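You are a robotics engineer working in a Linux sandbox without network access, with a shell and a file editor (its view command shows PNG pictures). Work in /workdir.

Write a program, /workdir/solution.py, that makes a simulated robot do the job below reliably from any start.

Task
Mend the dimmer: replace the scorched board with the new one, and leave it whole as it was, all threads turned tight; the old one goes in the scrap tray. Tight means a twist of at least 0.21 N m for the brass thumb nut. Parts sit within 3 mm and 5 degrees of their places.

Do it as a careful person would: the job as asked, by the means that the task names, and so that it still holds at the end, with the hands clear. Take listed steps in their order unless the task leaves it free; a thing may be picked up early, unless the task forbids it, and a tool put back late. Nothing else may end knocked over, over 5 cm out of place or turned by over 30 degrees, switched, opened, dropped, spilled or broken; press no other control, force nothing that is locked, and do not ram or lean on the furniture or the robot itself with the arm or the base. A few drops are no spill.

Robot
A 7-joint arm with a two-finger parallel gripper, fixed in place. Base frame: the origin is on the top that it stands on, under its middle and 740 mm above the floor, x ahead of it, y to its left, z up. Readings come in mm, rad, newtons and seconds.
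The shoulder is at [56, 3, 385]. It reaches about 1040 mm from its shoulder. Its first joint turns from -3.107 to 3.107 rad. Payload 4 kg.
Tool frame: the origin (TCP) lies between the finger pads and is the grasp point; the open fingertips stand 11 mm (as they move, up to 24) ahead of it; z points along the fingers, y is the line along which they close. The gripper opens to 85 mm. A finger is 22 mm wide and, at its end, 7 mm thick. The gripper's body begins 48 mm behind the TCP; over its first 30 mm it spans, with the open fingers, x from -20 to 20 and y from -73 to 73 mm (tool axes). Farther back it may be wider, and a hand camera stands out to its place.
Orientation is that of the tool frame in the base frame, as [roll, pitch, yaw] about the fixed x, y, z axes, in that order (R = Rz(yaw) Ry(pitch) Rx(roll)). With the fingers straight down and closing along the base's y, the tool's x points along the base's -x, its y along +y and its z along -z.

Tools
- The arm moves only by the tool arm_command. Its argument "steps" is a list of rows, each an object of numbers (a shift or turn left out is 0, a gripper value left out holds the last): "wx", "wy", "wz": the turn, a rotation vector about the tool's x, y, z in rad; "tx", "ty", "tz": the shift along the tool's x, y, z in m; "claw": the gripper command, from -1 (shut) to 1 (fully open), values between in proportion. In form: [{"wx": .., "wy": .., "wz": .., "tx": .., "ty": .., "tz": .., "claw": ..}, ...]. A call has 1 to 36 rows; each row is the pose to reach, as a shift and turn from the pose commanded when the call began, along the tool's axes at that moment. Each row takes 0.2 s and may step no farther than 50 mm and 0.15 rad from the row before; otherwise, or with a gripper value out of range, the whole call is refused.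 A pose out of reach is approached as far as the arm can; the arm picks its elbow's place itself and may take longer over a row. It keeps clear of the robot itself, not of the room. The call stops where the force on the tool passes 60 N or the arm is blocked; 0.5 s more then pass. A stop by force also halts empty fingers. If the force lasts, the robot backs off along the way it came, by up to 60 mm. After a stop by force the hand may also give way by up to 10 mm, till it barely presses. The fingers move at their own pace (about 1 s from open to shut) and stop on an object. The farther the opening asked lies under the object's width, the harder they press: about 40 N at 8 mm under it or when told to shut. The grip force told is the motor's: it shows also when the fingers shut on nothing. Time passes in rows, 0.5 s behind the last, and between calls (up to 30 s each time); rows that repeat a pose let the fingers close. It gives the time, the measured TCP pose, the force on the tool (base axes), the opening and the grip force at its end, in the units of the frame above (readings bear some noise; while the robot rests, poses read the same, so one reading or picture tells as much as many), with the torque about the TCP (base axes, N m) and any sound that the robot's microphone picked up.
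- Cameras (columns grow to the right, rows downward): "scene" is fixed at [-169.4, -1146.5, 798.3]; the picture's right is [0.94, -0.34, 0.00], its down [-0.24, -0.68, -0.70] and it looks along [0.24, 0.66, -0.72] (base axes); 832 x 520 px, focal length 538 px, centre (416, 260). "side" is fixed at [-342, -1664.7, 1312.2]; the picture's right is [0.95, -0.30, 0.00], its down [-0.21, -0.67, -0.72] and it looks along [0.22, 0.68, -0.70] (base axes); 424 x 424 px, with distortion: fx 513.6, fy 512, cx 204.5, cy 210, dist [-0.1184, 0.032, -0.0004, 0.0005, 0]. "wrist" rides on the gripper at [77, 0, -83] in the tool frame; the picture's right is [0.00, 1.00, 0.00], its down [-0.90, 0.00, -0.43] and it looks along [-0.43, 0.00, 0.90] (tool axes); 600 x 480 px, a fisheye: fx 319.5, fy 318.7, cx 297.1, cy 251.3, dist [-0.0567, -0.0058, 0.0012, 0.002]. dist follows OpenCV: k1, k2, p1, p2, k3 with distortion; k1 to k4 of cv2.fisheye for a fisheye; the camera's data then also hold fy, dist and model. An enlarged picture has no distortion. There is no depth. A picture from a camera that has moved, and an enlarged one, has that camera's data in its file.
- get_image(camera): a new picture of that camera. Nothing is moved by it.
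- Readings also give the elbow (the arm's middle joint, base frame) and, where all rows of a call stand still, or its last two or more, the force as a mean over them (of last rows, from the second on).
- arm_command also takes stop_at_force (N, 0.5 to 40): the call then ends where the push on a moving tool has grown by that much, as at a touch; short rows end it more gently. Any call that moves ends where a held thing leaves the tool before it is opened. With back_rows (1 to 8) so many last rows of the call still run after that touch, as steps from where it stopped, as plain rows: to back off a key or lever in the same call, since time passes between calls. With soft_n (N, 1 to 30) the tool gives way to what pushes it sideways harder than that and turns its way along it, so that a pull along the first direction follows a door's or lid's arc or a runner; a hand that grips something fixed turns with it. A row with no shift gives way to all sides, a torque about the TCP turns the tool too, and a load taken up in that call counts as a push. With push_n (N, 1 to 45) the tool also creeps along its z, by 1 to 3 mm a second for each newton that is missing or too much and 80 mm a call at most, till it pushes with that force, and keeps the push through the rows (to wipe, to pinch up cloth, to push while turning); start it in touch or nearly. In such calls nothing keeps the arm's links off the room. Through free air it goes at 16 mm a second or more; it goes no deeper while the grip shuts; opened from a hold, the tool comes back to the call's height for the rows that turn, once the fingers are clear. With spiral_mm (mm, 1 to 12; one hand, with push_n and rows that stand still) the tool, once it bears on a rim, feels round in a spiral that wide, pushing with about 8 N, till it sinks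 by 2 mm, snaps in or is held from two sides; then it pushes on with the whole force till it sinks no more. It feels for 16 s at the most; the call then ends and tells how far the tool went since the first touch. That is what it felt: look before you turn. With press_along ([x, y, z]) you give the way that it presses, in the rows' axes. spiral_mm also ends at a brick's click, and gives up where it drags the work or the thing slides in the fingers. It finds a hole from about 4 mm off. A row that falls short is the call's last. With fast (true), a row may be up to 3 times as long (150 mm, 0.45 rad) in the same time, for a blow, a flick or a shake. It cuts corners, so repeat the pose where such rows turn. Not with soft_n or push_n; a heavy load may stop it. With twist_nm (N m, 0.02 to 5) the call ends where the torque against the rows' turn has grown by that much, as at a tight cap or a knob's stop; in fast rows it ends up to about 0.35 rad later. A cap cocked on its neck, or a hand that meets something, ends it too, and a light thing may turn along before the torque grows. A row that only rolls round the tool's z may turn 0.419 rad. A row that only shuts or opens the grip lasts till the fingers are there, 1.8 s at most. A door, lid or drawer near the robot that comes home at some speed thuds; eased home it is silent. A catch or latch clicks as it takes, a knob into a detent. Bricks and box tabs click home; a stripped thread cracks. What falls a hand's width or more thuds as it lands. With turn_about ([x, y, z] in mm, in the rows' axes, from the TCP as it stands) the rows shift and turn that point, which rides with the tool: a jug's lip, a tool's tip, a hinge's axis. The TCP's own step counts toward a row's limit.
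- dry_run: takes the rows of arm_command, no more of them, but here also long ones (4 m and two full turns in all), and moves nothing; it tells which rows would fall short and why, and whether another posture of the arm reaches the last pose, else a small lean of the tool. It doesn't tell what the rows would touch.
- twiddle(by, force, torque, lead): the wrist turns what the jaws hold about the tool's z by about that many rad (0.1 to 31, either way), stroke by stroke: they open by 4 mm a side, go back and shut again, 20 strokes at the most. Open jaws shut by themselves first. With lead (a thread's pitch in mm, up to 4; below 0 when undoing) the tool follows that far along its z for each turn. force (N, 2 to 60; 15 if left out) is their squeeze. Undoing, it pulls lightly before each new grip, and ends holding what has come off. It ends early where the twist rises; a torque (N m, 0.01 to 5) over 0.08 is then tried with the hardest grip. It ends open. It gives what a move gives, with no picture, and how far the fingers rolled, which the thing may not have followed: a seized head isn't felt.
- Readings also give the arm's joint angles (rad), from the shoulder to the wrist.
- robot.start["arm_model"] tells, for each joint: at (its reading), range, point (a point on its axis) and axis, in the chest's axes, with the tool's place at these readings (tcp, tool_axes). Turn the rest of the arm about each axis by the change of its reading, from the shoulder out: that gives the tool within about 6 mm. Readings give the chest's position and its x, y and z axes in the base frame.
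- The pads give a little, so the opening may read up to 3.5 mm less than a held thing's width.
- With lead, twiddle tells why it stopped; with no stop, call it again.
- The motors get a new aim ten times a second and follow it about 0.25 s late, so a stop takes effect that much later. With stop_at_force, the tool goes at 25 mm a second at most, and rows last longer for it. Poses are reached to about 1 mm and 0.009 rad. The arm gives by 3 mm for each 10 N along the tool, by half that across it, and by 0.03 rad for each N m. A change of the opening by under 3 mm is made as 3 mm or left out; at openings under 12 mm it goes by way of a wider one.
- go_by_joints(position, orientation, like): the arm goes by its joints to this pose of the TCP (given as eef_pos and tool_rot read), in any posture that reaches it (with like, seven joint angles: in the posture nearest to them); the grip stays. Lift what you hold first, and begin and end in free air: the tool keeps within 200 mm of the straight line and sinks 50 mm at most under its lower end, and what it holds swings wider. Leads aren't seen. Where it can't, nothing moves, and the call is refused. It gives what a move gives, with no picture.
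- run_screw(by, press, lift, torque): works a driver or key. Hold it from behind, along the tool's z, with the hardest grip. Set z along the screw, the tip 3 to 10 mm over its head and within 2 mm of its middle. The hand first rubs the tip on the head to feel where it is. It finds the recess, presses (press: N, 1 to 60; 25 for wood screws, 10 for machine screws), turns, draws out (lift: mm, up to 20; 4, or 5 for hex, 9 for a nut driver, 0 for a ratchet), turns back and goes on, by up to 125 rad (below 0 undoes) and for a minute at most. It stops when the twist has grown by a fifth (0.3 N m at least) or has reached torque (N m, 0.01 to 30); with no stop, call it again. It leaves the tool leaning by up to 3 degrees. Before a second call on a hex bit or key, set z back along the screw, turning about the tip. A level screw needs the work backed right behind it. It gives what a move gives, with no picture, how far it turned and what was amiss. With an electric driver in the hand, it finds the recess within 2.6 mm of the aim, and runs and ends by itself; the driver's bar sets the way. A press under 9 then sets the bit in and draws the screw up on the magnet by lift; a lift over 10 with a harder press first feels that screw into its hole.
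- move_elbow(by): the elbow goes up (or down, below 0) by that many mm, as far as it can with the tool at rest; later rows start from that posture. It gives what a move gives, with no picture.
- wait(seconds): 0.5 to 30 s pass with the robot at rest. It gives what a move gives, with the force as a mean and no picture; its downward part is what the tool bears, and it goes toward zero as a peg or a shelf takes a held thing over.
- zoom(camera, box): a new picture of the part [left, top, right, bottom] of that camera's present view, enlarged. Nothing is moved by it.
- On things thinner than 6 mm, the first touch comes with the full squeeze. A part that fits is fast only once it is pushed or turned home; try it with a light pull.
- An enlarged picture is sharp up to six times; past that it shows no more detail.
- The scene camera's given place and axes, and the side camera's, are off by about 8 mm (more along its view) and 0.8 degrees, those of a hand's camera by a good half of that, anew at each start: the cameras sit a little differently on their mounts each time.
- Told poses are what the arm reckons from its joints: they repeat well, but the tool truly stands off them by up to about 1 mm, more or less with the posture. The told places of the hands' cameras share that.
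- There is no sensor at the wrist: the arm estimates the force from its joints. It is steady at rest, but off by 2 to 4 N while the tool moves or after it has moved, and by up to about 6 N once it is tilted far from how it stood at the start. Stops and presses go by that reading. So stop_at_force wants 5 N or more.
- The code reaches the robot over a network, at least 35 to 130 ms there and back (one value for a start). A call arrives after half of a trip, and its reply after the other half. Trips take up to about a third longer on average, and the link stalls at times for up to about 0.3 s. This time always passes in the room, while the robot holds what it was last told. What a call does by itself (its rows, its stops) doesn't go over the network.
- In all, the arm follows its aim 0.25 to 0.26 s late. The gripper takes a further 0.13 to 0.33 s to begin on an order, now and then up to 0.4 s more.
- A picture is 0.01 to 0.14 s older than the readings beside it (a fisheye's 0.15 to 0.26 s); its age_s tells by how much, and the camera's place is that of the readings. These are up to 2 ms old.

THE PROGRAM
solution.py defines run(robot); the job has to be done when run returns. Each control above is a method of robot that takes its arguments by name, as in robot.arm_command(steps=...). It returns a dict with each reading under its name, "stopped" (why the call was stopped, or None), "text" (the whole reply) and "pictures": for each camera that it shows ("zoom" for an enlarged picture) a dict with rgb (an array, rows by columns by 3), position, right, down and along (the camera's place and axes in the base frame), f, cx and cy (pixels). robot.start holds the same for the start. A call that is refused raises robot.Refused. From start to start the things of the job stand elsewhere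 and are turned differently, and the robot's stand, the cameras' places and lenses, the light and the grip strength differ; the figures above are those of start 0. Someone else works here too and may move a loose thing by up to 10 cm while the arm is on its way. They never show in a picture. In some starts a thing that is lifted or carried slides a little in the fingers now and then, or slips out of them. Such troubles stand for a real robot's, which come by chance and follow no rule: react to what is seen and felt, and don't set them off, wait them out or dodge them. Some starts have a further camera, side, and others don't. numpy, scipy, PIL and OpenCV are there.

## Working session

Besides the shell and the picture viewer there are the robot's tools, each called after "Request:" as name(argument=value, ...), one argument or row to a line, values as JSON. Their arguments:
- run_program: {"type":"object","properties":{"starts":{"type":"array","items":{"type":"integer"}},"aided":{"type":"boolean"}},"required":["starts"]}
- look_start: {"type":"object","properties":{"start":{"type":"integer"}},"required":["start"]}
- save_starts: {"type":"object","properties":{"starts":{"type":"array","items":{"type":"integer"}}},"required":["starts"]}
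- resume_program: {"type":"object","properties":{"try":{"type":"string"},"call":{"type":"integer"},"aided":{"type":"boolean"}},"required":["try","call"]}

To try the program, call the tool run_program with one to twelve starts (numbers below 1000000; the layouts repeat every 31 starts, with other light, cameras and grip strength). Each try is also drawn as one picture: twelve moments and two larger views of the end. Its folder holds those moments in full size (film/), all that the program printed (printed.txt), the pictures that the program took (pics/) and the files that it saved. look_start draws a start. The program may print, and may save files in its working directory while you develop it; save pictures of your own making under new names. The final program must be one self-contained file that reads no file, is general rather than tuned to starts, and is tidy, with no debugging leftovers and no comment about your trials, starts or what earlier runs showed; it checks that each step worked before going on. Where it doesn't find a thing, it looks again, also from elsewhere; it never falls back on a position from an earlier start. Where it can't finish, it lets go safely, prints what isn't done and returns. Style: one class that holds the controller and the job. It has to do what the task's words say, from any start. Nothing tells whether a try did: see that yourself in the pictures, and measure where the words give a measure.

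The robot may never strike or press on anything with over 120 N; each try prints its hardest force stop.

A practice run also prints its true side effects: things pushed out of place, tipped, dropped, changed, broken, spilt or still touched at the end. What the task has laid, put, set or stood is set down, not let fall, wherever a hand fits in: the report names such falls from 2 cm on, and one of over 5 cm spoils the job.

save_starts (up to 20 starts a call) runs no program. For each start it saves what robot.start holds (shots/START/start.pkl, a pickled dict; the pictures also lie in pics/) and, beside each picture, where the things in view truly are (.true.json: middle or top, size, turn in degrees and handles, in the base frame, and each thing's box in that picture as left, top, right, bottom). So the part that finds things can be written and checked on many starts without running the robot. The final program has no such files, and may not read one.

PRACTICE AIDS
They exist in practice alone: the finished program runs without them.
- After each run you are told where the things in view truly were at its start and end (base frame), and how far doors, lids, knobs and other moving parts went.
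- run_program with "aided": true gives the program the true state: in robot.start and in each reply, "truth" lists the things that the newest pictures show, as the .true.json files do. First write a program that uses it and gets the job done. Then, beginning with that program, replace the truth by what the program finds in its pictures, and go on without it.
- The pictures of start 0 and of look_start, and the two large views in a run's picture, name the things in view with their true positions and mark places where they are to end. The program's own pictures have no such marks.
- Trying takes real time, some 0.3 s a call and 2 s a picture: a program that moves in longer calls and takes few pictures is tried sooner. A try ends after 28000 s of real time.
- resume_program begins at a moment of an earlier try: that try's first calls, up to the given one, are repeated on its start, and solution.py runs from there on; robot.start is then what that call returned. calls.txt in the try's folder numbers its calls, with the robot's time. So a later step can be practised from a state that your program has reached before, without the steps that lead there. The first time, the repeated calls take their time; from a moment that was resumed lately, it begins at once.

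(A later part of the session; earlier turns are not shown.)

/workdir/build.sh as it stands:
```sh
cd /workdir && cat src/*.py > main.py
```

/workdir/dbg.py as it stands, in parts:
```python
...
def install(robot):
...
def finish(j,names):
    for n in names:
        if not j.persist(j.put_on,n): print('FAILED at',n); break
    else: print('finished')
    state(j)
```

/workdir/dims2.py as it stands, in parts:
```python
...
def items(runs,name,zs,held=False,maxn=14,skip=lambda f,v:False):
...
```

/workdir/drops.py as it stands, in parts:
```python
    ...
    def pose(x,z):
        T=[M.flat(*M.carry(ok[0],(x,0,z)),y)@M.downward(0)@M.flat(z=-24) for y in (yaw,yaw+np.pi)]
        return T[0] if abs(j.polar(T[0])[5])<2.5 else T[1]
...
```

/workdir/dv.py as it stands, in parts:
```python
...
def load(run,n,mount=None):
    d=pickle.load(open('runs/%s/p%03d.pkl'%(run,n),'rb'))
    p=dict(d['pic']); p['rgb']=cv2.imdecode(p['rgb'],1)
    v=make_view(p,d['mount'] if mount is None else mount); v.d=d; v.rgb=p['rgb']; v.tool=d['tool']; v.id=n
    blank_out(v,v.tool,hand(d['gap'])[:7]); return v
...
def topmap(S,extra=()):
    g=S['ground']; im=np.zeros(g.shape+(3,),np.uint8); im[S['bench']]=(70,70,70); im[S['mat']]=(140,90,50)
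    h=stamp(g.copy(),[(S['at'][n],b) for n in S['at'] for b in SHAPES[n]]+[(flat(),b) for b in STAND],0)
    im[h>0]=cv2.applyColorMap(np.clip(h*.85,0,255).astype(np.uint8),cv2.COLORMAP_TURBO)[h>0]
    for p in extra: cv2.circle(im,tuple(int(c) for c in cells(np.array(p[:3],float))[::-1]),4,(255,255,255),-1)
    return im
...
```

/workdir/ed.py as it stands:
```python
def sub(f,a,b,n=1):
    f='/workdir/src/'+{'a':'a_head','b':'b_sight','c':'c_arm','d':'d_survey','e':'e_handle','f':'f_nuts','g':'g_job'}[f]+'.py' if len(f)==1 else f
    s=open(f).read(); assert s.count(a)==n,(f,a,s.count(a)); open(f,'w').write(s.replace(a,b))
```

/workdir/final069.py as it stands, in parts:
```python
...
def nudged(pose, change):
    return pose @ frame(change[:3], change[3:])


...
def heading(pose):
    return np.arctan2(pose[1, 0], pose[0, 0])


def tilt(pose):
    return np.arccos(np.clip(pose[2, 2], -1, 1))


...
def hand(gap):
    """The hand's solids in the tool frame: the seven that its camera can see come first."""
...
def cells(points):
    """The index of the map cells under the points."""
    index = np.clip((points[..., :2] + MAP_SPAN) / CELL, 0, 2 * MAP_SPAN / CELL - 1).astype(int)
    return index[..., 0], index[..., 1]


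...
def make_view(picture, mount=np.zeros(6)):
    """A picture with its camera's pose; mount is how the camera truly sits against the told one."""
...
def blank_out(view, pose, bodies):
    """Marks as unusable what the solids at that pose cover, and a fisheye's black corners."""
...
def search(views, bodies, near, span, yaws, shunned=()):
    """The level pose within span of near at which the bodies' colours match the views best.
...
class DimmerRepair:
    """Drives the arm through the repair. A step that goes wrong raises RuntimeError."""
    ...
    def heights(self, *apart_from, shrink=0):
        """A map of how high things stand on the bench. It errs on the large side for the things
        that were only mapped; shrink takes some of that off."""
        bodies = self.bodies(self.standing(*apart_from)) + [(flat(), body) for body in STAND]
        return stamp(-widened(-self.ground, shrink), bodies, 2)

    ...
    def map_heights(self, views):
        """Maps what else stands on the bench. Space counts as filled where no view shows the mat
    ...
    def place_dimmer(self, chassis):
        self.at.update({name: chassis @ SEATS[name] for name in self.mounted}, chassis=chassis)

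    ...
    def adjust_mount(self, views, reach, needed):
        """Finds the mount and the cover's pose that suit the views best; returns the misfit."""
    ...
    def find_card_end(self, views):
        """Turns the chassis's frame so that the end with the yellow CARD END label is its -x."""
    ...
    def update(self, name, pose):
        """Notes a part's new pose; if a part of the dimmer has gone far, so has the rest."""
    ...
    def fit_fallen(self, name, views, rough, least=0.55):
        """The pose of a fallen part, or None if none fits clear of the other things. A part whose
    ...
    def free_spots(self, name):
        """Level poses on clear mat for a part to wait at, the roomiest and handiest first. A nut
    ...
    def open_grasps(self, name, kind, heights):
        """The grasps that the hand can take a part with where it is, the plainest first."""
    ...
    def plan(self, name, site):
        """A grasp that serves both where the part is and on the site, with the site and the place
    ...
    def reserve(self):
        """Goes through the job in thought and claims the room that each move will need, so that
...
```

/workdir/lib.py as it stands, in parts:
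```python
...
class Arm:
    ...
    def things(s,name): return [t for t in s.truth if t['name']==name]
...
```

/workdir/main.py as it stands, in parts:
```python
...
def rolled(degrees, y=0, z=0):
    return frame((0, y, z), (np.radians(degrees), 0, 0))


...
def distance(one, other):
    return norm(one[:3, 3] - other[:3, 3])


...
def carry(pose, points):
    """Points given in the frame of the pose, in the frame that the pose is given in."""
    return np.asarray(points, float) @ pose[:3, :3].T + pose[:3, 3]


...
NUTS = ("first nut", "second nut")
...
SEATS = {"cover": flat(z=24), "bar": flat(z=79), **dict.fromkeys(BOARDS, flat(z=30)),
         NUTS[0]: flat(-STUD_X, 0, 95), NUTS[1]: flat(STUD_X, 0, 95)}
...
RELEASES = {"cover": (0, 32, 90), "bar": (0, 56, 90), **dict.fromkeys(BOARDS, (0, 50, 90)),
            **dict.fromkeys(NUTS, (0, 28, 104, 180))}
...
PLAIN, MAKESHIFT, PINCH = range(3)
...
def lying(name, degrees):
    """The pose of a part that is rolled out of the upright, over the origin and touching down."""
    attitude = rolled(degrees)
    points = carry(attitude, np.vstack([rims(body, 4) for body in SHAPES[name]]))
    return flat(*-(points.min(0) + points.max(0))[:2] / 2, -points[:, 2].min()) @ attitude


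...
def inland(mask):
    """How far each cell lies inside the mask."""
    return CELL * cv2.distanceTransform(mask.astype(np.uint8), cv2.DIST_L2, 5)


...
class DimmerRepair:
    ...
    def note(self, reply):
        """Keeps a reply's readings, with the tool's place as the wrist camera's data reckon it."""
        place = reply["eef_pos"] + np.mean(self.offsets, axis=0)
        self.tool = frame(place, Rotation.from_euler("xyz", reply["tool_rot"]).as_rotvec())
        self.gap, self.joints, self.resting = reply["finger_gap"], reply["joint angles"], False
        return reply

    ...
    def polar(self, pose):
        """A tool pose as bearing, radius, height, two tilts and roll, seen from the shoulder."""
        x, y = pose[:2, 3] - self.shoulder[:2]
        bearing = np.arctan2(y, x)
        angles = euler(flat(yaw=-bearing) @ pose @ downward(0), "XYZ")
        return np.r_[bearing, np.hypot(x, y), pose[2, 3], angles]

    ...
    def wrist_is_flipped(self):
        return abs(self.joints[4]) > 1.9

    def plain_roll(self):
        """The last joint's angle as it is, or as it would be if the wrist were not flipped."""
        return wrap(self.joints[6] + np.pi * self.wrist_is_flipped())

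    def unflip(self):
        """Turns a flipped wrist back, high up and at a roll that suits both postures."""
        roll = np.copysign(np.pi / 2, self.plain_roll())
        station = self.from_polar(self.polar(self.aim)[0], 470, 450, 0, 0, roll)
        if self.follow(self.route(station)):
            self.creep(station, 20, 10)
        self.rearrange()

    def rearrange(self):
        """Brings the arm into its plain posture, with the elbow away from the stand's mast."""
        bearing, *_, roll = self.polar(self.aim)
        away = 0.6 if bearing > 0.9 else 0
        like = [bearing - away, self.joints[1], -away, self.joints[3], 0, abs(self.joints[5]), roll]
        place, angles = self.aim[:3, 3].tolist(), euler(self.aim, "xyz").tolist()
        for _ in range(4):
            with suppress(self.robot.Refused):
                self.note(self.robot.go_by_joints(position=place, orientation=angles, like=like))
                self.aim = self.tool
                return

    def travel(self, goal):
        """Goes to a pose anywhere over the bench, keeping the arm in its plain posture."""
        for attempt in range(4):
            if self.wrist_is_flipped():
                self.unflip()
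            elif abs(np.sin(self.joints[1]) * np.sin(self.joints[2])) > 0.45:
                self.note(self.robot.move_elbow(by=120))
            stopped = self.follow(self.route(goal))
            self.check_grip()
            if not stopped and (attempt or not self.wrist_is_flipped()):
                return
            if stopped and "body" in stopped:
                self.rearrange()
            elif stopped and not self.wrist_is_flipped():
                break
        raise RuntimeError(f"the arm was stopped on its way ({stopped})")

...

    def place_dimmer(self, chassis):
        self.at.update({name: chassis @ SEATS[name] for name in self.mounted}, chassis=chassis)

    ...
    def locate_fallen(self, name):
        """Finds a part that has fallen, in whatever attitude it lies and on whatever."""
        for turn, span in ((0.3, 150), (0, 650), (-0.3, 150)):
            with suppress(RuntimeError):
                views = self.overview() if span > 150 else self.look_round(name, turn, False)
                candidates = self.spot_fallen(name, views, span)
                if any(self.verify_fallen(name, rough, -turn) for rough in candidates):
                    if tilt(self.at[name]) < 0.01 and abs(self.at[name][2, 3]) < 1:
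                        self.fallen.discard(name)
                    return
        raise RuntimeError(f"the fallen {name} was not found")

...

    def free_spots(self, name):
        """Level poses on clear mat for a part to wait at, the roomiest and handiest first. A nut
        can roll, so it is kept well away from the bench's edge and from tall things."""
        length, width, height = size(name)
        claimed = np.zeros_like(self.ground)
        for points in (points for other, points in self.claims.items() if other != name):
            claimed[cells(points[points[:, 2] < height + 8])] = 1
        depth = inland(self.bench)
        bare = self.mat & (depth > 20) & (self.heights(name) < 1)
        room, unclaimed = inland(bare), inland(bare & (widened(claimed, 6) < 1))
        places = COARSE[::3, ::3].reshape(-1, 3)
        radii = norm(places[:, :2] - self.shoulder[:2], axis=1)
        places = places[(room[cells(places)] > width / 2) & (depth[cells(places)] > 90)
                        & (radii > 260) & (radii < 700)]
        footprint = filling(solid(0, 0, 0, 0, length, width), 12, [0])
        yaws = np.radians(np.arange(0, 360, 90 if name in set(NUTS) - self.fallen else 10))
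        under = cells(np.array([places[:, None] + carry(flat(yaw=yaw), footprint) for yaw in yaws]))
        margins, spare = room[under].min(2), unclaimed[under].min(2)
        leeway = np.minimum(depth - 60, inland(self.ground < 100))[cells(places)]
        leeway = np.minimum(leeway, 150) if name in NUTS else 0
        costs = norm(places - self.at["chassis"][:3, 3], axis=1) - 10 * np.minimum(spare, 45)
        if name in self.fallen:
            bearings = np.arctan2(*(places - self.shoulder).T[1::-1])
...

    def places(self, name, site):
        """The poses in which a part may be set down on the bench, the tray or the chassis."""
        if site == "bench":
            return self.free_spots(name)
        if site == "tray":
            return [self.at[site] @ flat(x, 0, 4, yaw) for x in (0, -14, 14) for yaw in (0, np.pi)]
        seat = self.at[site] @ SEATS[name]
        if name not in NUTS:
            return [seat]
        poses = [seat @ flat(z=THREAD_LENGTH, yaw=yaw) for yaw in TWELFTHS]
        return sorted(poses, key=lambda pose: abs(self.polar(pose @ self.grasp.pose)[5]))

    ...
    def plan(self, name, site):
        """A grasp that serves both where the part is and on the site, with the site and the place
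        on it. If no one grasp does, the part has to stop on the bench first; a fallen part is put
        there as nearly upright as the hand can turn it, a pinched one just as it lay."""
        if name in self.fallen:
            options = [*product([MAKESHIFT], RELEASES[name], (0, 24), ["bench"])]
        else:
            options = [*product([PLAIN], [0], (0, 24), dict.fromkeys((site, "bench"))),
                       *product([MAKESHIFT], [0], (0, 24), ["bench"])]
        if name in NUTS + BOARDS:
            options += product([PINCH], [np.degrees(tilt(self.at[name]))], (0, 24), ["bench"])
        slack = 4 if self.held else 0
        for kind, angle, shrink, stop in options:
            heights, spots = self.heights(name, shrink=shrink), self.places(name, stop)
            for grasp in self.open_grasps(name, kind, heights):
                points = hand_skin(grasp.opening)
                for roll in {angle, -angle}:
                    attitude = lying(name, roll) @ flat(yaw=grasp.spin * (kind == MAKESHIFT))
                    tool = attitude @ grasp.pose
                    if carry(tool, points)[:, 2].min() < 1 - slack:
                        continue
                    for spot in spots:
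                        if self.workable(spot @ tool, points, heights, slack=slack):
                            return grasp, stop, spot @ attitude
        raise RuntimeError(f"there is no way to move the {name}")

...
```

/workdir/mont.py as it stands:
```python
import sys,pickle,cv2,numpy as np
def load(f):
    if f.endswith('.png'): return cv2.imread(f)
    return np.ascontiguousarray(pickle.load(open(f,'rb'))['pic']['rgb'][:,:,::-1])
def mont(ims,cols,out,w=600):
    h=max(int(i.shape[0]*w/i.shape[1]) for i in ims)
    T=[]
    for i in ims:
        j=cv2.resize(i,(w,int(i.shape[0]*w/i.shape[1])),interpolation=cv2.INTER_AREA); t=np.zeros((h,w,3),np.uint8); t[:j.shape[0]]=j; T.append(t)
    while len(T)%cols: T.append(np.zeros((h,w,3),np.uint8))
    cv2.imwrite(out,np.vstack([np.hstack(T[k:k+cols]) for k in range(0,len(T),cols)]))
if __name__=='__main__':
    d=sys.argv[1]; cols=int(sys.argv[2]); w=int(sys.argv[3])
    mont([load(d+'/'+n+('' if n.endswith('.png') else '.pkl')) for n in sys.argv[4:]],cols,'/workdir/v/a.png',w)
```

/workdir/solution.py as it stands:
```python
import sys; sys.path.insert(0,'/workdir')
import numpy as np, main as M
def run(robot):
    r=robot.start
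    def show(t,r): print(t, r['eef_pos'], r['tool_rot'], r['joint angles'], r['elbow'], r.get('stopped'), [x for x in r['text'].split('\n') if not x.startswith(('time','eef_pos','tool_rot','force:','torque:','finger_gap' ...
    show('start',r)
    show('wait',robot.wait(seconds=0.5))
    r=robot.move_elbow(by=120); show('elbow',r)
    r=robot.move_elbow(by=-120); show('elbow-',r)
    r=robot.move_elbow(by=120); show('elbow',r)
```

Request:
resume_program(
  try="070_start223",
  call=470,
)

```text
start 223: the program ran to its end; ended at 950 s after 4 calls; force stops 0; side effects: none; picture: runs/071_start223/film.png
truly, at the start (base frame, mm): dimmer chassis middle [464.0, 76.0, 57.0], turned -45.0 degrees; new board middle [211.0, 64.0, 24.0], turned 86.0 degrees; vented cover middle [464.0, 76.0, 72.0], turned -45.0 degrees; brass thumb nut middle [396.0, 141.0, 103.0], turned -45.0 degrees; brass thumb nut middle [531.0, 10.0, 103.0], turned -45.0 degrees; scrap top [767.0, 110.0, 4.0], turned -25.0 degrees; leaflet middle [541.0, 445.0, 133.0], turned 7.0 degrees; scrap tray middle [767.0, 110.0, 13.0], turned -25.0 degrees
truly, at the end (base frame, mm): dimmer chassis middle [464.0, 76.0, 57.0], turned -45.0 degrees; new board middle [464.0, 76.0, 54.0], turned -44.0 degrees; orange retaining bar middle [296.0, 242.0, 6.0], turned 10.0 degrees; vented cover middle [531.0, 278.0, 48.0], turned 10.0 degrees; brass thumb nut middle [585.0, 135.0, 8.0], turned 18.0 degrees; brass thumb nut middle [227.0, 277.0, 8.0], turned 81.0 degrees; scorched board middle [769.0, 110.0, 28.0], turned -25.0 degrees; scrap top [767.0, 110.0, 4.0], turned -25.0 degrees; leaflet middle [541.0, 445.0, 133.0], turned 7.0 degrees; parts bin middle [-15.0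, 456.0, 63.0], turned 3.0 degrees
start [322.0, 246.7, 167.3] [3.138, 0.004, 0.18] [3.063, -0.946, 1.878, 2.142, 1.131, 1.025, -1.656] [398.0, -13.1, 636.1] None ['2.16 times; it has an f, cx and cy of its own']
wait [322.0, 246.7, 167.2] [3.138, 0.004, 0.18] [3.063, -0.946, 1.878, 2.142, 1.131, 1.025, -1.656] [398.0, -13.1, 636.1] None []
elbow [322.0, 246.7, 167.2] [3.138, 0.004, 0.18] [3.063, -0.946, 1.878, 2.142, 1.131, 1.025, -1.656] [398.0, -13.1, 636.1] None ['out of reach, approached as far as the arm can: row 1']
elbow- [321.5, 246.9, 167.6] [3.142, 0.005, 0.18] [3.026, -1.248, 1.569, 2.143, 1.29, 1.398, -1.824] [456.1, -33.9, 525.0] None []
elbow [321.5, 247.1, 167.8] [3.142, 0.005, 0.18] [3.06, -0.953, 1.868, 2.142, 1.133, 1.031, -1.66] [399.1, -14.1, 634.0] None []
```

Request:
save_starts(
  starts=[223,228],
)

```text
shots/223: start.pkl, pics/000_scene.true.json, pics/000_wrist.true.json, pics/000_side.true.json
shots/228: start.pkl, pics/000_scene.true.json, pics/000_wrist.true.json, pics/000_side.true.json
```

```bash
cd /workdir && cp final069.py solution.py && ls runs/070_start223/pics | grep png | head -24 | tr '\n' ' '; cat > rebuild.py <<'E'
import json,pickle,glob,os,cv2,numpy as np, main as M
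from dv import topmap
np.set_printoptions(suppress=True,precision=2,linewidth=200)
r=np.radians; F=M.flat
xyy=lambda T: np.r_[T[:3,3],np.degrees(M.heading(T))]
class Fake:
    def __init__(s,n): s.start=pickle.load(open(f'shots/{n}/start.pkl','rb'))
def viewer(j,run):
    def view(n,gap=85):
        f=glob.glob(f'runs/{run}/pics/{n:03d}_*.json')[0]; p=json.load(open(f)); p['rgb']=cv2.imread(f[:-5]+'.png')[:,:,::-1]
        v=M.make_view(p,j.mount)
        if 'scene' not in f:
            v.tool=v.told@M.inv(j.camera); M.blank_out(v,v.tool,M.hand(gap)[:7])
        return v
    return view
def rebuild(run,n,chassis,board,tray):
    j=M.DimmerRepair(Fake(n)); view=viewer(j,run)
    ids=sorted(int(os.path.basename(f)[:3]) for f in glob.glob(f'runs/{run}/pics/*.png'))
    kinds={int(os.path.basename(f)[:3]):os.path.basename(f)[4:-4] for f in glob.glob(f'runs/{run}/pics/*.png')}
    ids=[i for i in ids if i>1]; k=next(a for a,i in enumerate(ids) if kinds[i]=='zoom')
    over=[view(i) for i in ids[:k]]; cal=[view(i) for i in ids[k+1:k+8]]
    j.at={'bench':F(),'tray':tray,'new board':board}; j.place_dimmer(chassis)
    for reach,needed in ((12,1),(12,2),(8,3),(2,5)): mis=j.adjust_mount(cal,reach,needed)
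    print('misfit',mis,'mount',j.mount,xyy(j.at['chassis']))
    for v in over: v.pose=M.nudged(v.told,j.mount)
    j.map_heights(over); j.find_card_end(over+cal)
    return j,view
E
cat > t_228.py <<'E'
from rebuild import *
j,view=rebuild('070_start228',228,F(339,529,0,r(-120)),F(545,527,0,r(-146)),F(175,306,0,r(158)))
j.reserve()
j.at.update({'cover':F(388,351,0,r(-120)),'bar':F(190,405,0,r(160)),'first nut':F(461,549),'second nut':F(262,189)})
j.mounted=set(); N='old board'
pickle.dump({k:v for k,v in vars(j).items() if k not in('robot','lens')},open('v/s228.pkl','wb'))
j.fallen={N}
vs=[view(i,44) for i in (436,439,442)]
p=j.fit_fallen(N,vs,j.at[N]); print('fit',xyy(p),np.degrees(M.tilt(p)),'seat',xyy(j.at[N])); j.at[N]=p
for sh in (0,24):
    H=j.heights(N,shrink=sh); print(sh,'grasps',[len(list(j.open_grasps(N,k,H))) for k in range(3)])
sp=j.free_spots(N); print('spots',len(sp),[xyy(s) for s in sp[:5]])
try: g,s,p=j.plan(N,'tray'); print(g.kind,s,xyy(p))
except RuntimeError as e: print(e)
S=dict(vars(j)); im=topmap(S); m=np.array(M.cells(j.at['chassis'][:3,3])).clip(260,760); cv2.imwrite('v/a.png',cv2.resize(im[m[0]-260:m[0]+260,m[1]-260:m[1]+260],None,fx=1.5,fy=1.5))
E
time python3 t_228.py
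```

```text
000_scene.png 000_side.png 000_wrist.png 001_scene.png 006_wrist.png 009_wrist.png 013_wrist.png 017_wrist.png 020_wrist.png 024_wrist.png 028_wrist.png 032_wrist.png 035_wrist.png 039_wrist.png 044_zoom.png 048_zoom.png 052_zoom.png 055_zoom.png 059_zoom.png 063_wrist.png 066_zoom.png 070_zoom.png 076_zoom.png 084_zoom.png misfit 0.1860926069510894 mount [-0.47 -1.25  0.26  0.    0.   -0.01] [ 338.37  528.45    0.   -119.96]
fit [ 338.49  528.6    30.01 -119.86] 3.448019598355074e-05 seat [ 338.37  528.45   30.   -119.96]
0 grasps [70, 151, 4]
24 grasps [73, 157, 4]
spots 0 []
there is no way to move the old board
real	0m32.521s
user	0m27.982s
sys	0m10.108s
```

View /workdir/v/a.png

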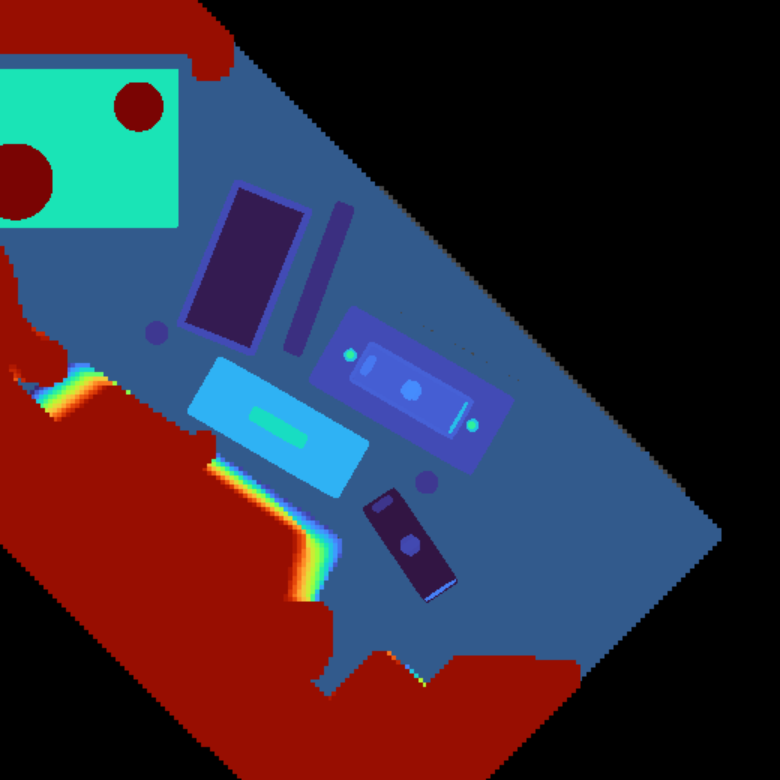

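```bash
cd /workdir && cat ed.py; cat src/*.py | cmp - final069.py && echo srcsame; cat > qflip.py <<'E'
import re,glob,numpy as np,collections
for f in sorted(glob.glob('runs/0[3-6]*/log.txt')):
    n=0;m=0;tot=0;oor=0;far=0
    for l in open(f):
        if 'stopped on its way (out of reach)' in l: oor+=1
        a=re.search(r" t [\d.]+ \[(.*?)\] F .* q \[(.*?)\]",l)
        if not a: continue
        p=[float(x) for x in a[1].split(',')]; q=[float(x) for x in a[2].split()]
        b=np.arctan2(p[1],p[0]-55); tot+=1
        if np.cos(q[0]-b)<0:
            m+=1
            if q[1]<-0.3: n+=1
    if m or oor: print(f,tot,'facing away',m,'flipped',n,'oor',oor)
print(len(glob.glob('runs/0[3-6]*/log.txt')))
E
python3 qflip.py
```

```text
def sub(f,a,b,n=1):
    f='/workdir/src/'+{'a':'a_head','b':'b_sight','c':'c_arm','d':'d_survey','e':'e_handle','f':'f_nuts','g':'g_job'}[f]+'.py' if len(f)==1 else f
    s=open(f).read(); assert s.count(a)==n,(f,a,s.count(a)); open(f,'w').write(s.replace(a,b))
srcsame
runs/031_start25/log.txt 383 facing away 1 flipped 0 oor 0
runs/031_start29/log.txt 365 facing away 1 flipped 0 oor 0
runs/033_start26/log.txt 143 facing away 0 flipped 0 oor 6
runs/045_start112/log.txt 412 facing away 1 flipped 0 oor 0
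runs/045_start118/log.txt 368 facing away 1 flipped 0 oor 0
runs/045_start120/log.txt 408 facing away 2 flipped 0 oor 0
runs/048_start123/log.txt 88 facing away 0 flipped 0 oor 2
runs/059_start184/log.txt 384 facing away 1 flipped 0 oor 0
runs/062_start204/log.txt 48 facing away 4 flipped 0 oor 0
runs/063_start204/log.txt 13 facing away 0 flipped 0 oor 14
runs/068_start204/log.txt 136 facing away 0 flipped 0 oor 1
149
```

```bash
cd /workdir && grep -n "def unflip\|def free_spots\|def plan\|def locate_fallen" src/*.py && cat > e1.py <<'E'
from ed import sub
import glob
def any_sub(a,b):
    fs=[f for f in glob.glob('/workdir/src/*.py') if a in open(f).read()]; assert len(fs)==1,(a,fs); sub(fs[0],a,b)
any_sub('''    def plain_roll(self):''','''    def is_flipped(self):
        """Whether the wrist is flipped, or the shoulder, so that the arm works over its back."""
        facing_away = np.cos(self.joints[0] - self.polar(self.tool)[0]) < 0
        return self.wrist_is_flipped() or (facing_away and self.joints[1] < -0.3)

    def plain_roll(self):''')
any_sub('''"""Turns a flipped wrist back, high up and at a roll that suits both postures."""''',
        '''"""Turns a flipped arm back, high up and at a roll that suits both postures."""''')
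any_sub('''        like = [bearing - away, self.joints[1], -away, self.joints[3], 0, abs(self.joints[5]), roll]
''','''        shoulder, elbow, wrist = np.abs(self.joints[1::2]).tolist()
        like = [bearing - away, shoulder, -away, elbow, 0, wrist, roll]
''')
any_sub('''            if self.wrist_is_flipped():
                self.unflip()''','''            if self.is_flipped():
                self.unflip()''')
any_sub('''(attempt or not self.wrist_is_flipped())''','''(attempt or not self.is_flipped())''')
any_sub('''elif stopped and not self.wrist_is_flipped():''','''elif stopped and not self.is_flipped():''')
any_sub('''                    if tilt(self.at[name]) < 0.01 and abs(self.at[name][2, 3]) < 1:
''','''                    pose = self.at[name]
                    seated = name not in NUTS and distance(pose, self.seat(name)) < 3
                    if tilt(pose) < 0.01 and (abs(pose[2, 3]) < 1 or seated):
''')
any_sub('''    def place_dimmer(self, chassis):''','''    def seat(self, name):
        return self.at["chassis"] @ SEATS[name]

    def place_dimmer(self, chassis):''')
any_sub('''        seat = self.at[site] @ SEATS[name]
''','''        seat = self.seat(name)
''')
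any_sub('''    def free_spots(self, name):
        """Level poses on clear mat for a part to wait at, the roomiest and handiest first. A nut
        can roll, so it is kept well away from the bench's edge and from tall things."""
''','''    def free_spots(self, name, outlying):
        """Level poses on clear mat for a part to wait at, the roomiest and handiest first, either
        in easy reach or outlying. A nut can roll, so it is kept well away from the bench's edge
        and from tall things."""
''')
any_sub('''        places = places[(room[cells(places)] > width / 2) & (depth[cells(places)] > 90)
                        & (radii > 260) & (radii < 700)]
''','''        handy = (depth[cells(places)] > 90) & (radii > 260) & (radii < 700)
        wanted = ~handy & (radii > 200) & (radii < 800) if outlying else handy
        places = places[wanted & (room[cells(places)] > width / 2)]
''')
any_sub('''    def places(self, name, site):
        """The poses in which a part may be set down on the bench, the tray or the chassis."""
        if site == "bench":
            return self.free_spots(name)
''','''    def places(self, name, site, outlying):
        """The poses in which a part may be set down on the bench, the tray or the chassis."""
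        if site == "bench":
            return self.free_spots(name, outlying)
''')
any_sub('''        for kind, angle, shrink, stop in options:
            heights, spots = self.heights(name, shrink=shrink), self.places(name, stop)
''','''        for outlying, (kind, angle, shrink, stop) in product((False, True), options):
            heights, spots = self.heights(name, shrink=shrink), self.places(name, stop, outlying)
''')
any_sub('''        there as nearly upright as the hand can turn it, a pinched one just as it lay."""
        if name in self.fallen:
            options = [*product([MAKESHIFT], RELEASES[name], (0, 24), ["bench"])]
''','''        there as nearly upright as the hand can turn it, a pinched one just as it lay. Outlying
        spots on the bench are the last resort."""
        if name in self.fallen:
            options = [*product([MAKESHIFT], RELEASES[name], (0, 24), ["bench"])]
            if site == "tray":
                options.insert(0, (PLAIN, 0, 0, site))
''')
E
python3 e1.py && sh build.sh && diff final069.py main.py | head -120; awk 'length>100' main.py
cat > t_228b.py <<'E'
from rebuild import *
import time,copy
j=M.DimmerRepair.__new__(M.DimmerRepair); vars(j).update(pickle.load(open('v/s228.pkl','rb')))
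base=dict(j.at)
def tryit(N,site,pose=None,fallen=True,**more):
    j.at=dict(base); j.at.update(more); j.fallen={N} if fallen else set()
    if pose is not None: j.at[N]=pose
    t=time.time()
    try: g,s,p=j.plan(N,site); print(N,'kind',g.kind,s,xyy(p),'tilt',round(np.degrees(M.tilt(p))),'edge',M.inland(j.bench)[M.cells(p[:3,3])],'%.1fs'%(time.time()-t))
    except RuntimeError as e: print(e,'%.1fs'%(time.time()-t))
tryit('old board','tray')
tryit('old board','tray',F(215,500,0,r(150))@M.lying('old board',90))
old={'old board':F(175,306,4,r(158))}
tryit('new board','chassis',F(545,527,0,r(-146))@M.lying('new board',90),**old)
tryit('new board','chassis',F(339,529,35,r(-120))@M.rolled(8),**old)
tryit('bar','chassis',F(190,405,0,r(160))@M.lying('bar',90),**old)
tryit('cover','chassis',F(388,351,0,r(-120))@M.lying('cover',90),**old)
E
python3 t_228b.py
```

```text
src/c_arm.py:148:    def unflip(self):
src/d_survey.py:317:    def locate_fallen(self, name):
src/e_handle.py:3:    def free_spots(self, name):
src/e_handle.py:63:    def plan(self, name, site):
823a824,828
>     def is_flipped(self):
>         """Whether the wrist is flipped, or the shoulder, so that the arm works over its back."""
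>         facing_away = np.cos(self.joints[0] - self.polar(self.tool)[0]) < 0
>         return self.wrist_is_flipped() or (facing_away and self.joints[1] < -0.3)
> 
829c834
<         """Turns a flipped wrist back, high up and at a roll that suits both postures."""
---
>         """Turns a flipped arm back, high up and at a roll that suits both postures."""
840c845,846
<         like = [bearing - away, self.joints[1], -away, self.joints[3], 0, abs(self.joints[5]), roll]
---
>         shoulder, elbow, wrist = np.abs(self.joints[1::2]).tolist()
>         like = [bearing - away, shoulder, -away, elbow, 0, wrist, roll]
851c857
<             if self.wrist_is_flipped():
---
>             if self.is_flipped():
857c863
<             if not stopped and (attempt or not self.wrist_is_flipped()):
---
>             if not stopped and (attempt or not self.is_flipped()):
861c867
<             elif stopped and not self.wrist_is_flipped():
---
>             elif stopped and not self.is_flipped():
1075a1082,1084
>     def seat(self, name):
>         return self.at["chassis"] @ SEATS[name]
> 
1294c1303,1305
<                     if tilt(self.at[name]) < 0.01 and abs(self.at[name][2, 3]) < 1:
---
>                     pose = self.at[name]
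>                     seated = name not in NUTS and distance(pose, self.seat(name)) < 3
>                     if tilt(pose) < 0.01 and (abs(pose[2, 3]) < 1 or seated):
1301,1303c1312,1315
<     def free_spots(self, name):
<         """Level poses on clear mat for a part to wait at, the roomiest and handiest first. A nut
<         can roll, so it is kept well away from the bench's edge and from tall things."""
---
>     def free_spots(self, name, outlying):
>         """Level poses on clear mat for a part to wait at, the roomiest and handiest first, either
>         in easy reach or outlying. A nut can roll, so it is kept well away from the bench's edge
>         and from tall things."""
1313,1314c1325,1327
<         places = places[(room[cells(places)] > width / 2) & (depth[cells(places)] > 90)
<                         & (radii > 260) & (radii < 700)]
---
>         handy = (depth[cells(places)] > 90) & (radii > 260) & (radii < 700)
>         wanted = ~handy & (radii > 200) & (radii < 800) if outlying else handy
>         places = places[wanted & (room[cells(places)] > width / 2)]
1335c1348
<     def places(self, name, site):
---
>     def places(self, name, site, outlying):
1338c1351
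<             return self.free_spots(name)
---
>             return self.free_spots(name, outlying)
1341c1354
<         seat = self.at[site] @ SEATS[name]
---
>         seat = self.seat(name)
1364c1377,1378
<         there as nearly upright as the hand can turn it, a pinched one just as it lay."""
---
>         there as nearly upright as the hand can turn it, a pinched one just as it lay. Outlying
>         spots on the bench are the last resort."""
1366a1381,1382
>             if site == "tray":
>                 options.insert(0, (PLAIN, 0, 0, site))
1373,1374c1389,1390
<         for kind, angle, shrink, stop in options:
<             heights, spots = self.heights(name, shrink=shrink), self.places(name, stop)
---
>         for outlying, (kind, angle, shrink, stop) in product((False, True), options):
>             heights, spots = self.heights(name, shrink=shrink), self.places(name, stop, outlying)
old board kind 0 tray [175. 306.   4. 158.] tilt 0 edge 199.18771 0.2s
old board kind 1 bench [ 11.1  320.79  19.23  70.  ] tilt 50 edge 74.39379 4.3s
new board kind 1 bench [ 549.19  497.73   25.1  -130.  ] tilt 90 edge 302.78757 3.1s
new board kind 1 bench [ 531.  513.    0. -130.] tilt 0 edge 304.38135 0.3s
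bar kind 1 bench [202.4  496.67   9.95  70.  ] tilt 56 edge 89.9876 2.8s
cover kind 1 bench [ 428.14  327.25   43.   -120.  ] tilt 90 edge 316.39993 1.1s
```

```bash
cd /workdir && cat > e2.py <<'E'
from ed import sub
sub('e','''        wanted = ~handy & (radii > 200) & (radii < 800) if outlying else handy
        places = places[wanted & (room[cells(places)] > width / 2)]
''','''        possible = (depth[cells(places)] > 55) & (radii > 200) & (radii < 800)
        places = places[possible & (handy != outlying) & (room[cells(places)] > width / 2)]
''')
sub('e','''        for outlying, (kind, angle, shrink, stop) in product((False, True), options):
''','''        righting = [option for option in options if option[0] != PINCH and option[1] < 90]
        for outlying, (kind, angle, shrink, stop) in (*product((False, True), righting),
                                                      *product((False, True), options)):
''')
E
python3 e2.py && grep -n "def plan" -A 34 src/e_handle.py
```

```text
65:    def plan(self, name, site):
66-        """A grasp that serves both where the part is and on the site, with the site and the place
67-        on it. If no one grasp does, the part has to stop on the bench first; a fallen part is put
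68-        there as nearly upright as the hand can turn it, a pinched one just as it lay. Outlying
69-        spots on the bench are the last resort."""
70-        if name in self.fallen:
71-            options = [*product([MAKESHIFT], RELEASES[name], (0, 24), ["bench"])]
72-            if site == "tray":
73-                options.insert(0, (PLAIN, 0, 0, site))
74-        else:
75-            options = [*product([PLAIN], [0], (0, 24), dict.fromkeys((site, "bench"))),
76-                       *product([MAKESHIFT], [0], (0, 24), ["bench"])]
77-        if name in NUTS + BOARDS:
78-            options += product([PINCH], [np.degrees(tilt(self.at[name]))], (0, 24), ["bench"])
79-        slack = 4 if self.held else 0
80-        righting = [option for option in options if option[0] != PINCH and option[1] < 90]
81-        for outlying, (kind, angle, shrink, stop) in (*product((False, True), righting),
82-                                                      *product((False, True), options)):
83-            heights, spots = self.heights(name, shrink=shrink), self.places(name, stop, outlying)
84-            for grasp in self.open_grasps(name, kind, heights):
85-                points = hand_skin(grasp.opening)
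86-                for roll in {angle, -angle}:
87-                    attitude = lying(name, roll) @ flat(yaw=grasp.spin * (kind == MAKESHIFT))
88-                    tool = attitude @ grasp.pose
89-                    if carry(tool, points)[:, 2].min() < 1 - slack:
90-                        continue
91-                    for spot in spots:
92-                        if self.workable(spot @ tool, points, heights, slack=slack):
93-                            return grasp, stop, spot @ attitude
94-        raise RuntimeError(f"there is no way to move the {name}")
95-
96-    def reserve(self):
97-        """Goes through the job in thought and claims the room that each move will need, so that
98-        no part is put down in the way of a later one."""
99-        closed, bare = self.at, self.ground
```

```bash
cd /workdir && cat > e3.py <<'E'
from ed import sub
sub('e','''        righting = [option for option in options if option[0] != PINCH and option[1] < 90]
        for outlying, (kind, angle, shrink, stop) in (*product((False, True), righting),
                                                      *product((False, True), options)):
''','''        options = [(option[0] == PINCH or option[1] >= 90, outlying, *option)
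                   for option, outlying in product(options, (False, True))]
        for _, outlying, kind, angle, shrink, stop in sorted(options, key=lambda item: item[:2]):
''')
sub('e','''a pinched one just as it lay. Outlying
        spots on the bench are the last resort."""''','''a pinched one just as it lay. An outlying
        spot is taken only where no handy one lets the part be stood up."""''')
E
python3 e3.py && sh build.sh && awk 'length>100' main.py; python3 t_228b.py
cat > t_223.py <<'E'
from rebuild import *
j,view=rebuild('070_start223',223,F(464,76,0,r(-45)),F(211,64,0,r(86)),F(767,110,0,r(-25)))
j.at.update({'cover':F(531,278,0,r(10)),'bar':F(296,242,0,r(10)),'first nut':F(585,135),'second nut':F(227,277),'old board':F(769,110,4,r(-25))})
j.at['new board']=j.seat('new board'); j.mounted={'new board'}
pickle.dump({k:v for k,v in vars(j).items() if k not in('robot','lens')},open('v/s223.pkl','wb'))
E
python3 t_223.py
cat > solution.py <<'E'
import sys,pickle; sys.path.insert(0,'/workdir')
import numpy as np, dbg, main as M
def run(robot):
    spy=dbg.install(robot); j=M.DimmerRepair.__new__(M.DimmerRepair)
    vars(j).update(pickle.load(open('/workdir/v/s223.pkl','rb')))
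    j.robot=spy; j.lens=M.make_view(robot.get_image(camera='wrist')['pictures']['wrist'])
    j.note(robot.wait(seconds=0.5)); j.aim=j.tool; j.opening=round(j.gap); j.offsets=[np.zeros(3)]
    j.offsets=[j.lens.told[:3,3]-M.carry(j.tool,M.CAMERA)]; j.note(robot.wait(seconds=0.5)); j.aim=j.tool
    print('flipped',j.is_flipped())
    dbg.finish(j,['bar','cover'])
E
```

```text
old board kind 0 tray [175. 306.   4. 158.] tilt 0 edge 199.18771 0.1s
old board kind 1 bench [ 11.1  320.79  19.23  70.  ] tilt 50 edge 74.39379 3.2s
new board kind 1 bench [550.33 600.06  19.23 100.  ] tilt 50 edge 228.39395 3.9s
new board kind 1 bench [ 531.  513.    0. -130.] tilt 0 edge 304.38135 0.2s
bar kind 1 bench [202.4  496.67   9.95  70.  ] tilt 56 edge 89.9876 2.8s
cover kind 1 bench [ 428.14  327.25   43.   -120.  ] tilt 90 edge 316.39993 2.7s
misfit 0.17115950694485516 mount [-1.15  0.4  -6.3  -0.   -0.   -0.  ] [464.72  77.02   0.   -44.38]
```

Request:
resume_program(
  try="070_start223",
  call=470,
)

```text
start 223: the program ran to its end; ended at 1126 s after 126 calls; force stops 0; side effects: none; picture: runs/073_start223/film.png
truly, at the start (base frame, mm): dimmer chassis middle [464.0, 76.0, 57.0], turned -45.0 degrees; new board middle [211.0, 64.0, 24.0], turned 86.0 degrees; vented cover middle [464.0, 76.0, 72.0], turned -45.0 degrees; brass thumb nut middle [396.0, 141.0, 103.0], turned -45.0 degrees; brass thumb nut middle [531.0, 10.0, 103.0], turned -45.0 degrees; scrap top [767.0, 110.0, 4.0], turned -25.0 degrees; leaflet middle [541.0, 445.0, 133.0], turned 7.0 degrees; scrap tray middle [767.0, 110.0, 13.0], turned -25.0 degrees
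truly, at the end (base frame, mm): dimmer chassis middle [464.0, 76.0, 57.0], turned -45.0 degrees; new board middle [464.0, 76.0, 54.0], turned -44.0 degrees; orange retaining bar middle [464.0, 75.0, 85.0], turned -44.0 degrees; vented cover middle [464.0, 76.0, 72.0], turned -44.0 degrees; brass thumb nut middle [585.0, 135.0, 8.0], turned 18.0 degrees; brass thumb nut middle [227.0, 277.0, 8.0], turned 81.0 degrees; scorched board middle [769.0, 110.0, 28.0], turned -25.0 degrees; scrap top [767.0, 110.0, 4.0], turned -25.0 degrees; scrap tray middle [767.0, 110.0, 13.0], turned -25.0 degrees; leaflet middle [541.0, 445.0, 133.0], turned 7.0 degrees
flipped True
finished
```

```bash
cd /workdir && head -30 runs/073_start223/log.txt | grep -v "miss" | cut -c1-260
sed -i 's/s223/s228/; s/    print(.flipped.,j.is_flipped())/    j.fallen={"old board"}; j.opening=0; j.back_off(); print(j.persist(j.take_off,"old board"))/; s/\[.bar.,.cover.\]/["new board"]/' solution.py; cat solution.py
```

```text
[   3] put_on bar
[   3] locate chassis
[   5]   #1 arm_com 16  t 951.1 [380.0, 298.7, 451.3] F [-1.6, 1.0, -2.4] gap 49.9 0.1 q [ 3.06 -0.69  1.59  1.38  0.69  1.7  -1.93] ['out of reach, approached as far as the arm can: row 14 (row 14: joint 1 at its end (1 is at the shoulder); short by 15.0 mm a
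[   6]   #2 arm_com 4 {'stop_at_force': 20} t 951.9 [381.3, 299.1, 451.4] F [-1.7, 1.5, -2.9] gap 49.9 0.0 q [ 3.06 -0.68  1.58  1.39  0.69  1.69 -1.94] ['out of reach, approached as far as the arm can: row 1 (row 1: joint 1 at its end (1 is at the shoulder); 
[   6] rearrange
[   9]   #3 go_by_j 0 {'position': [381.18903034255334, 298.7932089278837, 451.6776337910485], 'orientation': [-3.1290000000000004, 0.010000000000000009, -0.5769999999999997], 'like': [np.float64(0.7499463167911198), 0.684, 0, 1.388, 0, 1.689, np.float64(-1.32
[  11]   #4 arm_com 14  t 962.4 [483.1, 58.0, 200.7] F [-1.4, 0.1, -1.4] gap 49.9 0.1 q [ 0.08  0.55 -0.08  1.86  0.06  0.74 -0.97] 
[  14]  fit p001 chassis  q 0.79 n 359 [464.56  76.99   0.   -44.35] change [-0.1  -0.14  0.    0.    0.    0.02]
[  14] locate bar
[  16]   #7 arm_com 10  t 967.0 [321.8, 247.2, 179.2] F [-0.7, 0.6, -0.5] gap 49.9 0.0 q [ 0.52  0.52 -0.31  2.09  0.27  0.58 -0.84] 
[  18]  fit p002 bar  q 0.82 n 146 [296.23 243.69  -0.    10.02] change [ 0.52  1.63 -0.    0.   -0.    0.02]
[  18] pick bar
[  19]   #10 arm_com 1  t 969.4 [322.1, 247.2, 178.3] F [-1.8, -0.8, 0.6] gap 44.0 0.2 q [ 0.52  0.52 -0.3   2.1   0.27  0.57 -0.85] 
[  20]   #11 arm_com 5  t 970.9 [295.4, 243.7, 82.0] F [-1.2, 0.7, -2.5] gap 44.0 0.1 q [ 0.7   0.73 -0.12  2.21  0.37  0.22 -0.98] 
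[  22]  fit p003 bar  q 0.52 n 140 [296.73 243.72  -0.     9.99] change [ 0.5  -0.05 -0.    0.   -0.   -0.02]
[  22]   #14 arm_com 1  t 972.9 [295.6, 243.4, 54.5] F [-1.9, -0.6, -0.4] gap 44.0 0.0 q [ 0.74  0.81 -0.07  2.21  0.38  0.14 -0.99] 
[  23]   #15 arm_com 1  t 973.6 [295.7, 243.7, 54.3] F [0.4, 1.6, -0.5] gap 44.0 0.1 q [ 0.76  0.81 -0.06  2.22  0.38  0.13 -1.  ] 
[  23]   #16 arm_com 1  t 974.3 [296.5, 243.2, 54.3] F [-1.8, 0.0, -1.7] gap 44.0 0.0 q [ 0.76  0.81 -0.05  2.23  0.38  0.11 -1.  ] 
[  24]   #17 arm_com 6 {'stop_at_force': 10} t 976.1 [296.6, 243.4, 26.7] F [0.1, 0.2, -0.9] gap 44.0 0.0 q [ 0.79  0.89 -0.01  2.21  0.38  0.04 -1.  ] 
[  25]   #18 arm_com 1  t 976.8 [296.6, 243.4, 26.7] F [0.2, 0.3, -0.9] gap 44.0 0.1 q [ 0.79  0.89 -0.01  2.22  0.38  0.04 -1.  ] 
import sys,pickle; sys.path.insert(0,'/workdir')
import numpy as np, dbg, main as M
def run(robot):
    spy=dbg.install(robot); j=M.DimmerRepair.__new__(M.DimmerRepair)
    vars(j).update(pickle.load(open('/workdir/v/s228.pkl','rb')))
    j.robot=spy; j.lens=M.make_view(robot.get_image(camera='wrist')['pictures']['wrist'])
    j.note(robot.wait(seconds=0.5)); j.aim=j.tool; j.opening=round(j.gap); j.offsets=[np.zeros(3)]
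    j.offsets=[j.lens.told[:3,3]-M.carry(j.tool,M.CAMERA)]; j.note(robot.wait(seconds=0.5)); j.aim=j.tool
    j.fallen={"old board"}; j.opening=0; j.back_off(); print(j.persist(j.take_off,"old board"))
    dbg.finish(j,["new board"])
```

Request:
resume_program(
  try="070_start228",
  call=243,
)

```text
start 228: the program ran to its end; ended at 668 s after 97 calls; force stops 0; side effects: none; picture: runs/074_start228/film.png
truly, at the start (base frame, mm): dimmer chassis middle [339.0, 529.0, 57.0], turned -120.0 degrees; new board middle [545.0, 527.0, 24.0], turned -146.0 degrees; vented cover middle [339.0, 529.0, 72.0], turned -120.0 degrees; brass thumb nut middle [386.0, 610.0, 103.0], turned -120.0 degrees; brass thumb nut middle [292.0, 447.0, 103.0], turned -120.0 degrees; scrap top [175.0, 306.0, 4.0], turned 158.0 degrees; scrap tray middle [175.0, 306.0, 13.0], turned 158.0 degrees
truly, at the end (base frame, mm): dimmer chassis middle [339.0, 529.0, 57.0], turned -120.0 degrees; new board middle [339.0, 529.0, 54.0], turned -120.0 degrees; orange retaining bar middle [190.0, 405.0, 6.0], turned 160.0 degrees; vented cover middle [388.0, 351.0, 48.0], turned -120.0 degrees; brass thumb nut middle [461.0, 549.0, 8.0], turned -101.0 degrees; brass thumb nut middle [262.0, 189.0, 8.0], turned 166.0 degrees; scorched board middle [177.0, 306.0, 28.0], turned 158.0 degrees; scrap top [175.0, 306.0, 4.0], turned 158.0 degrees; scrap tray middle [175.0, 306.0, 13.0], turned 158.0 degrees; leaflet middle [505.0, 203.0, 133.0], turned -124.0 degrees
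True
finished
```

```bash
cd /workdir && sh build.sh && cp main.py solution.py && cp main.py final075.py && python3 -c "import solution" && awk 'length>100' solution.py
```

```text
(no output)
```

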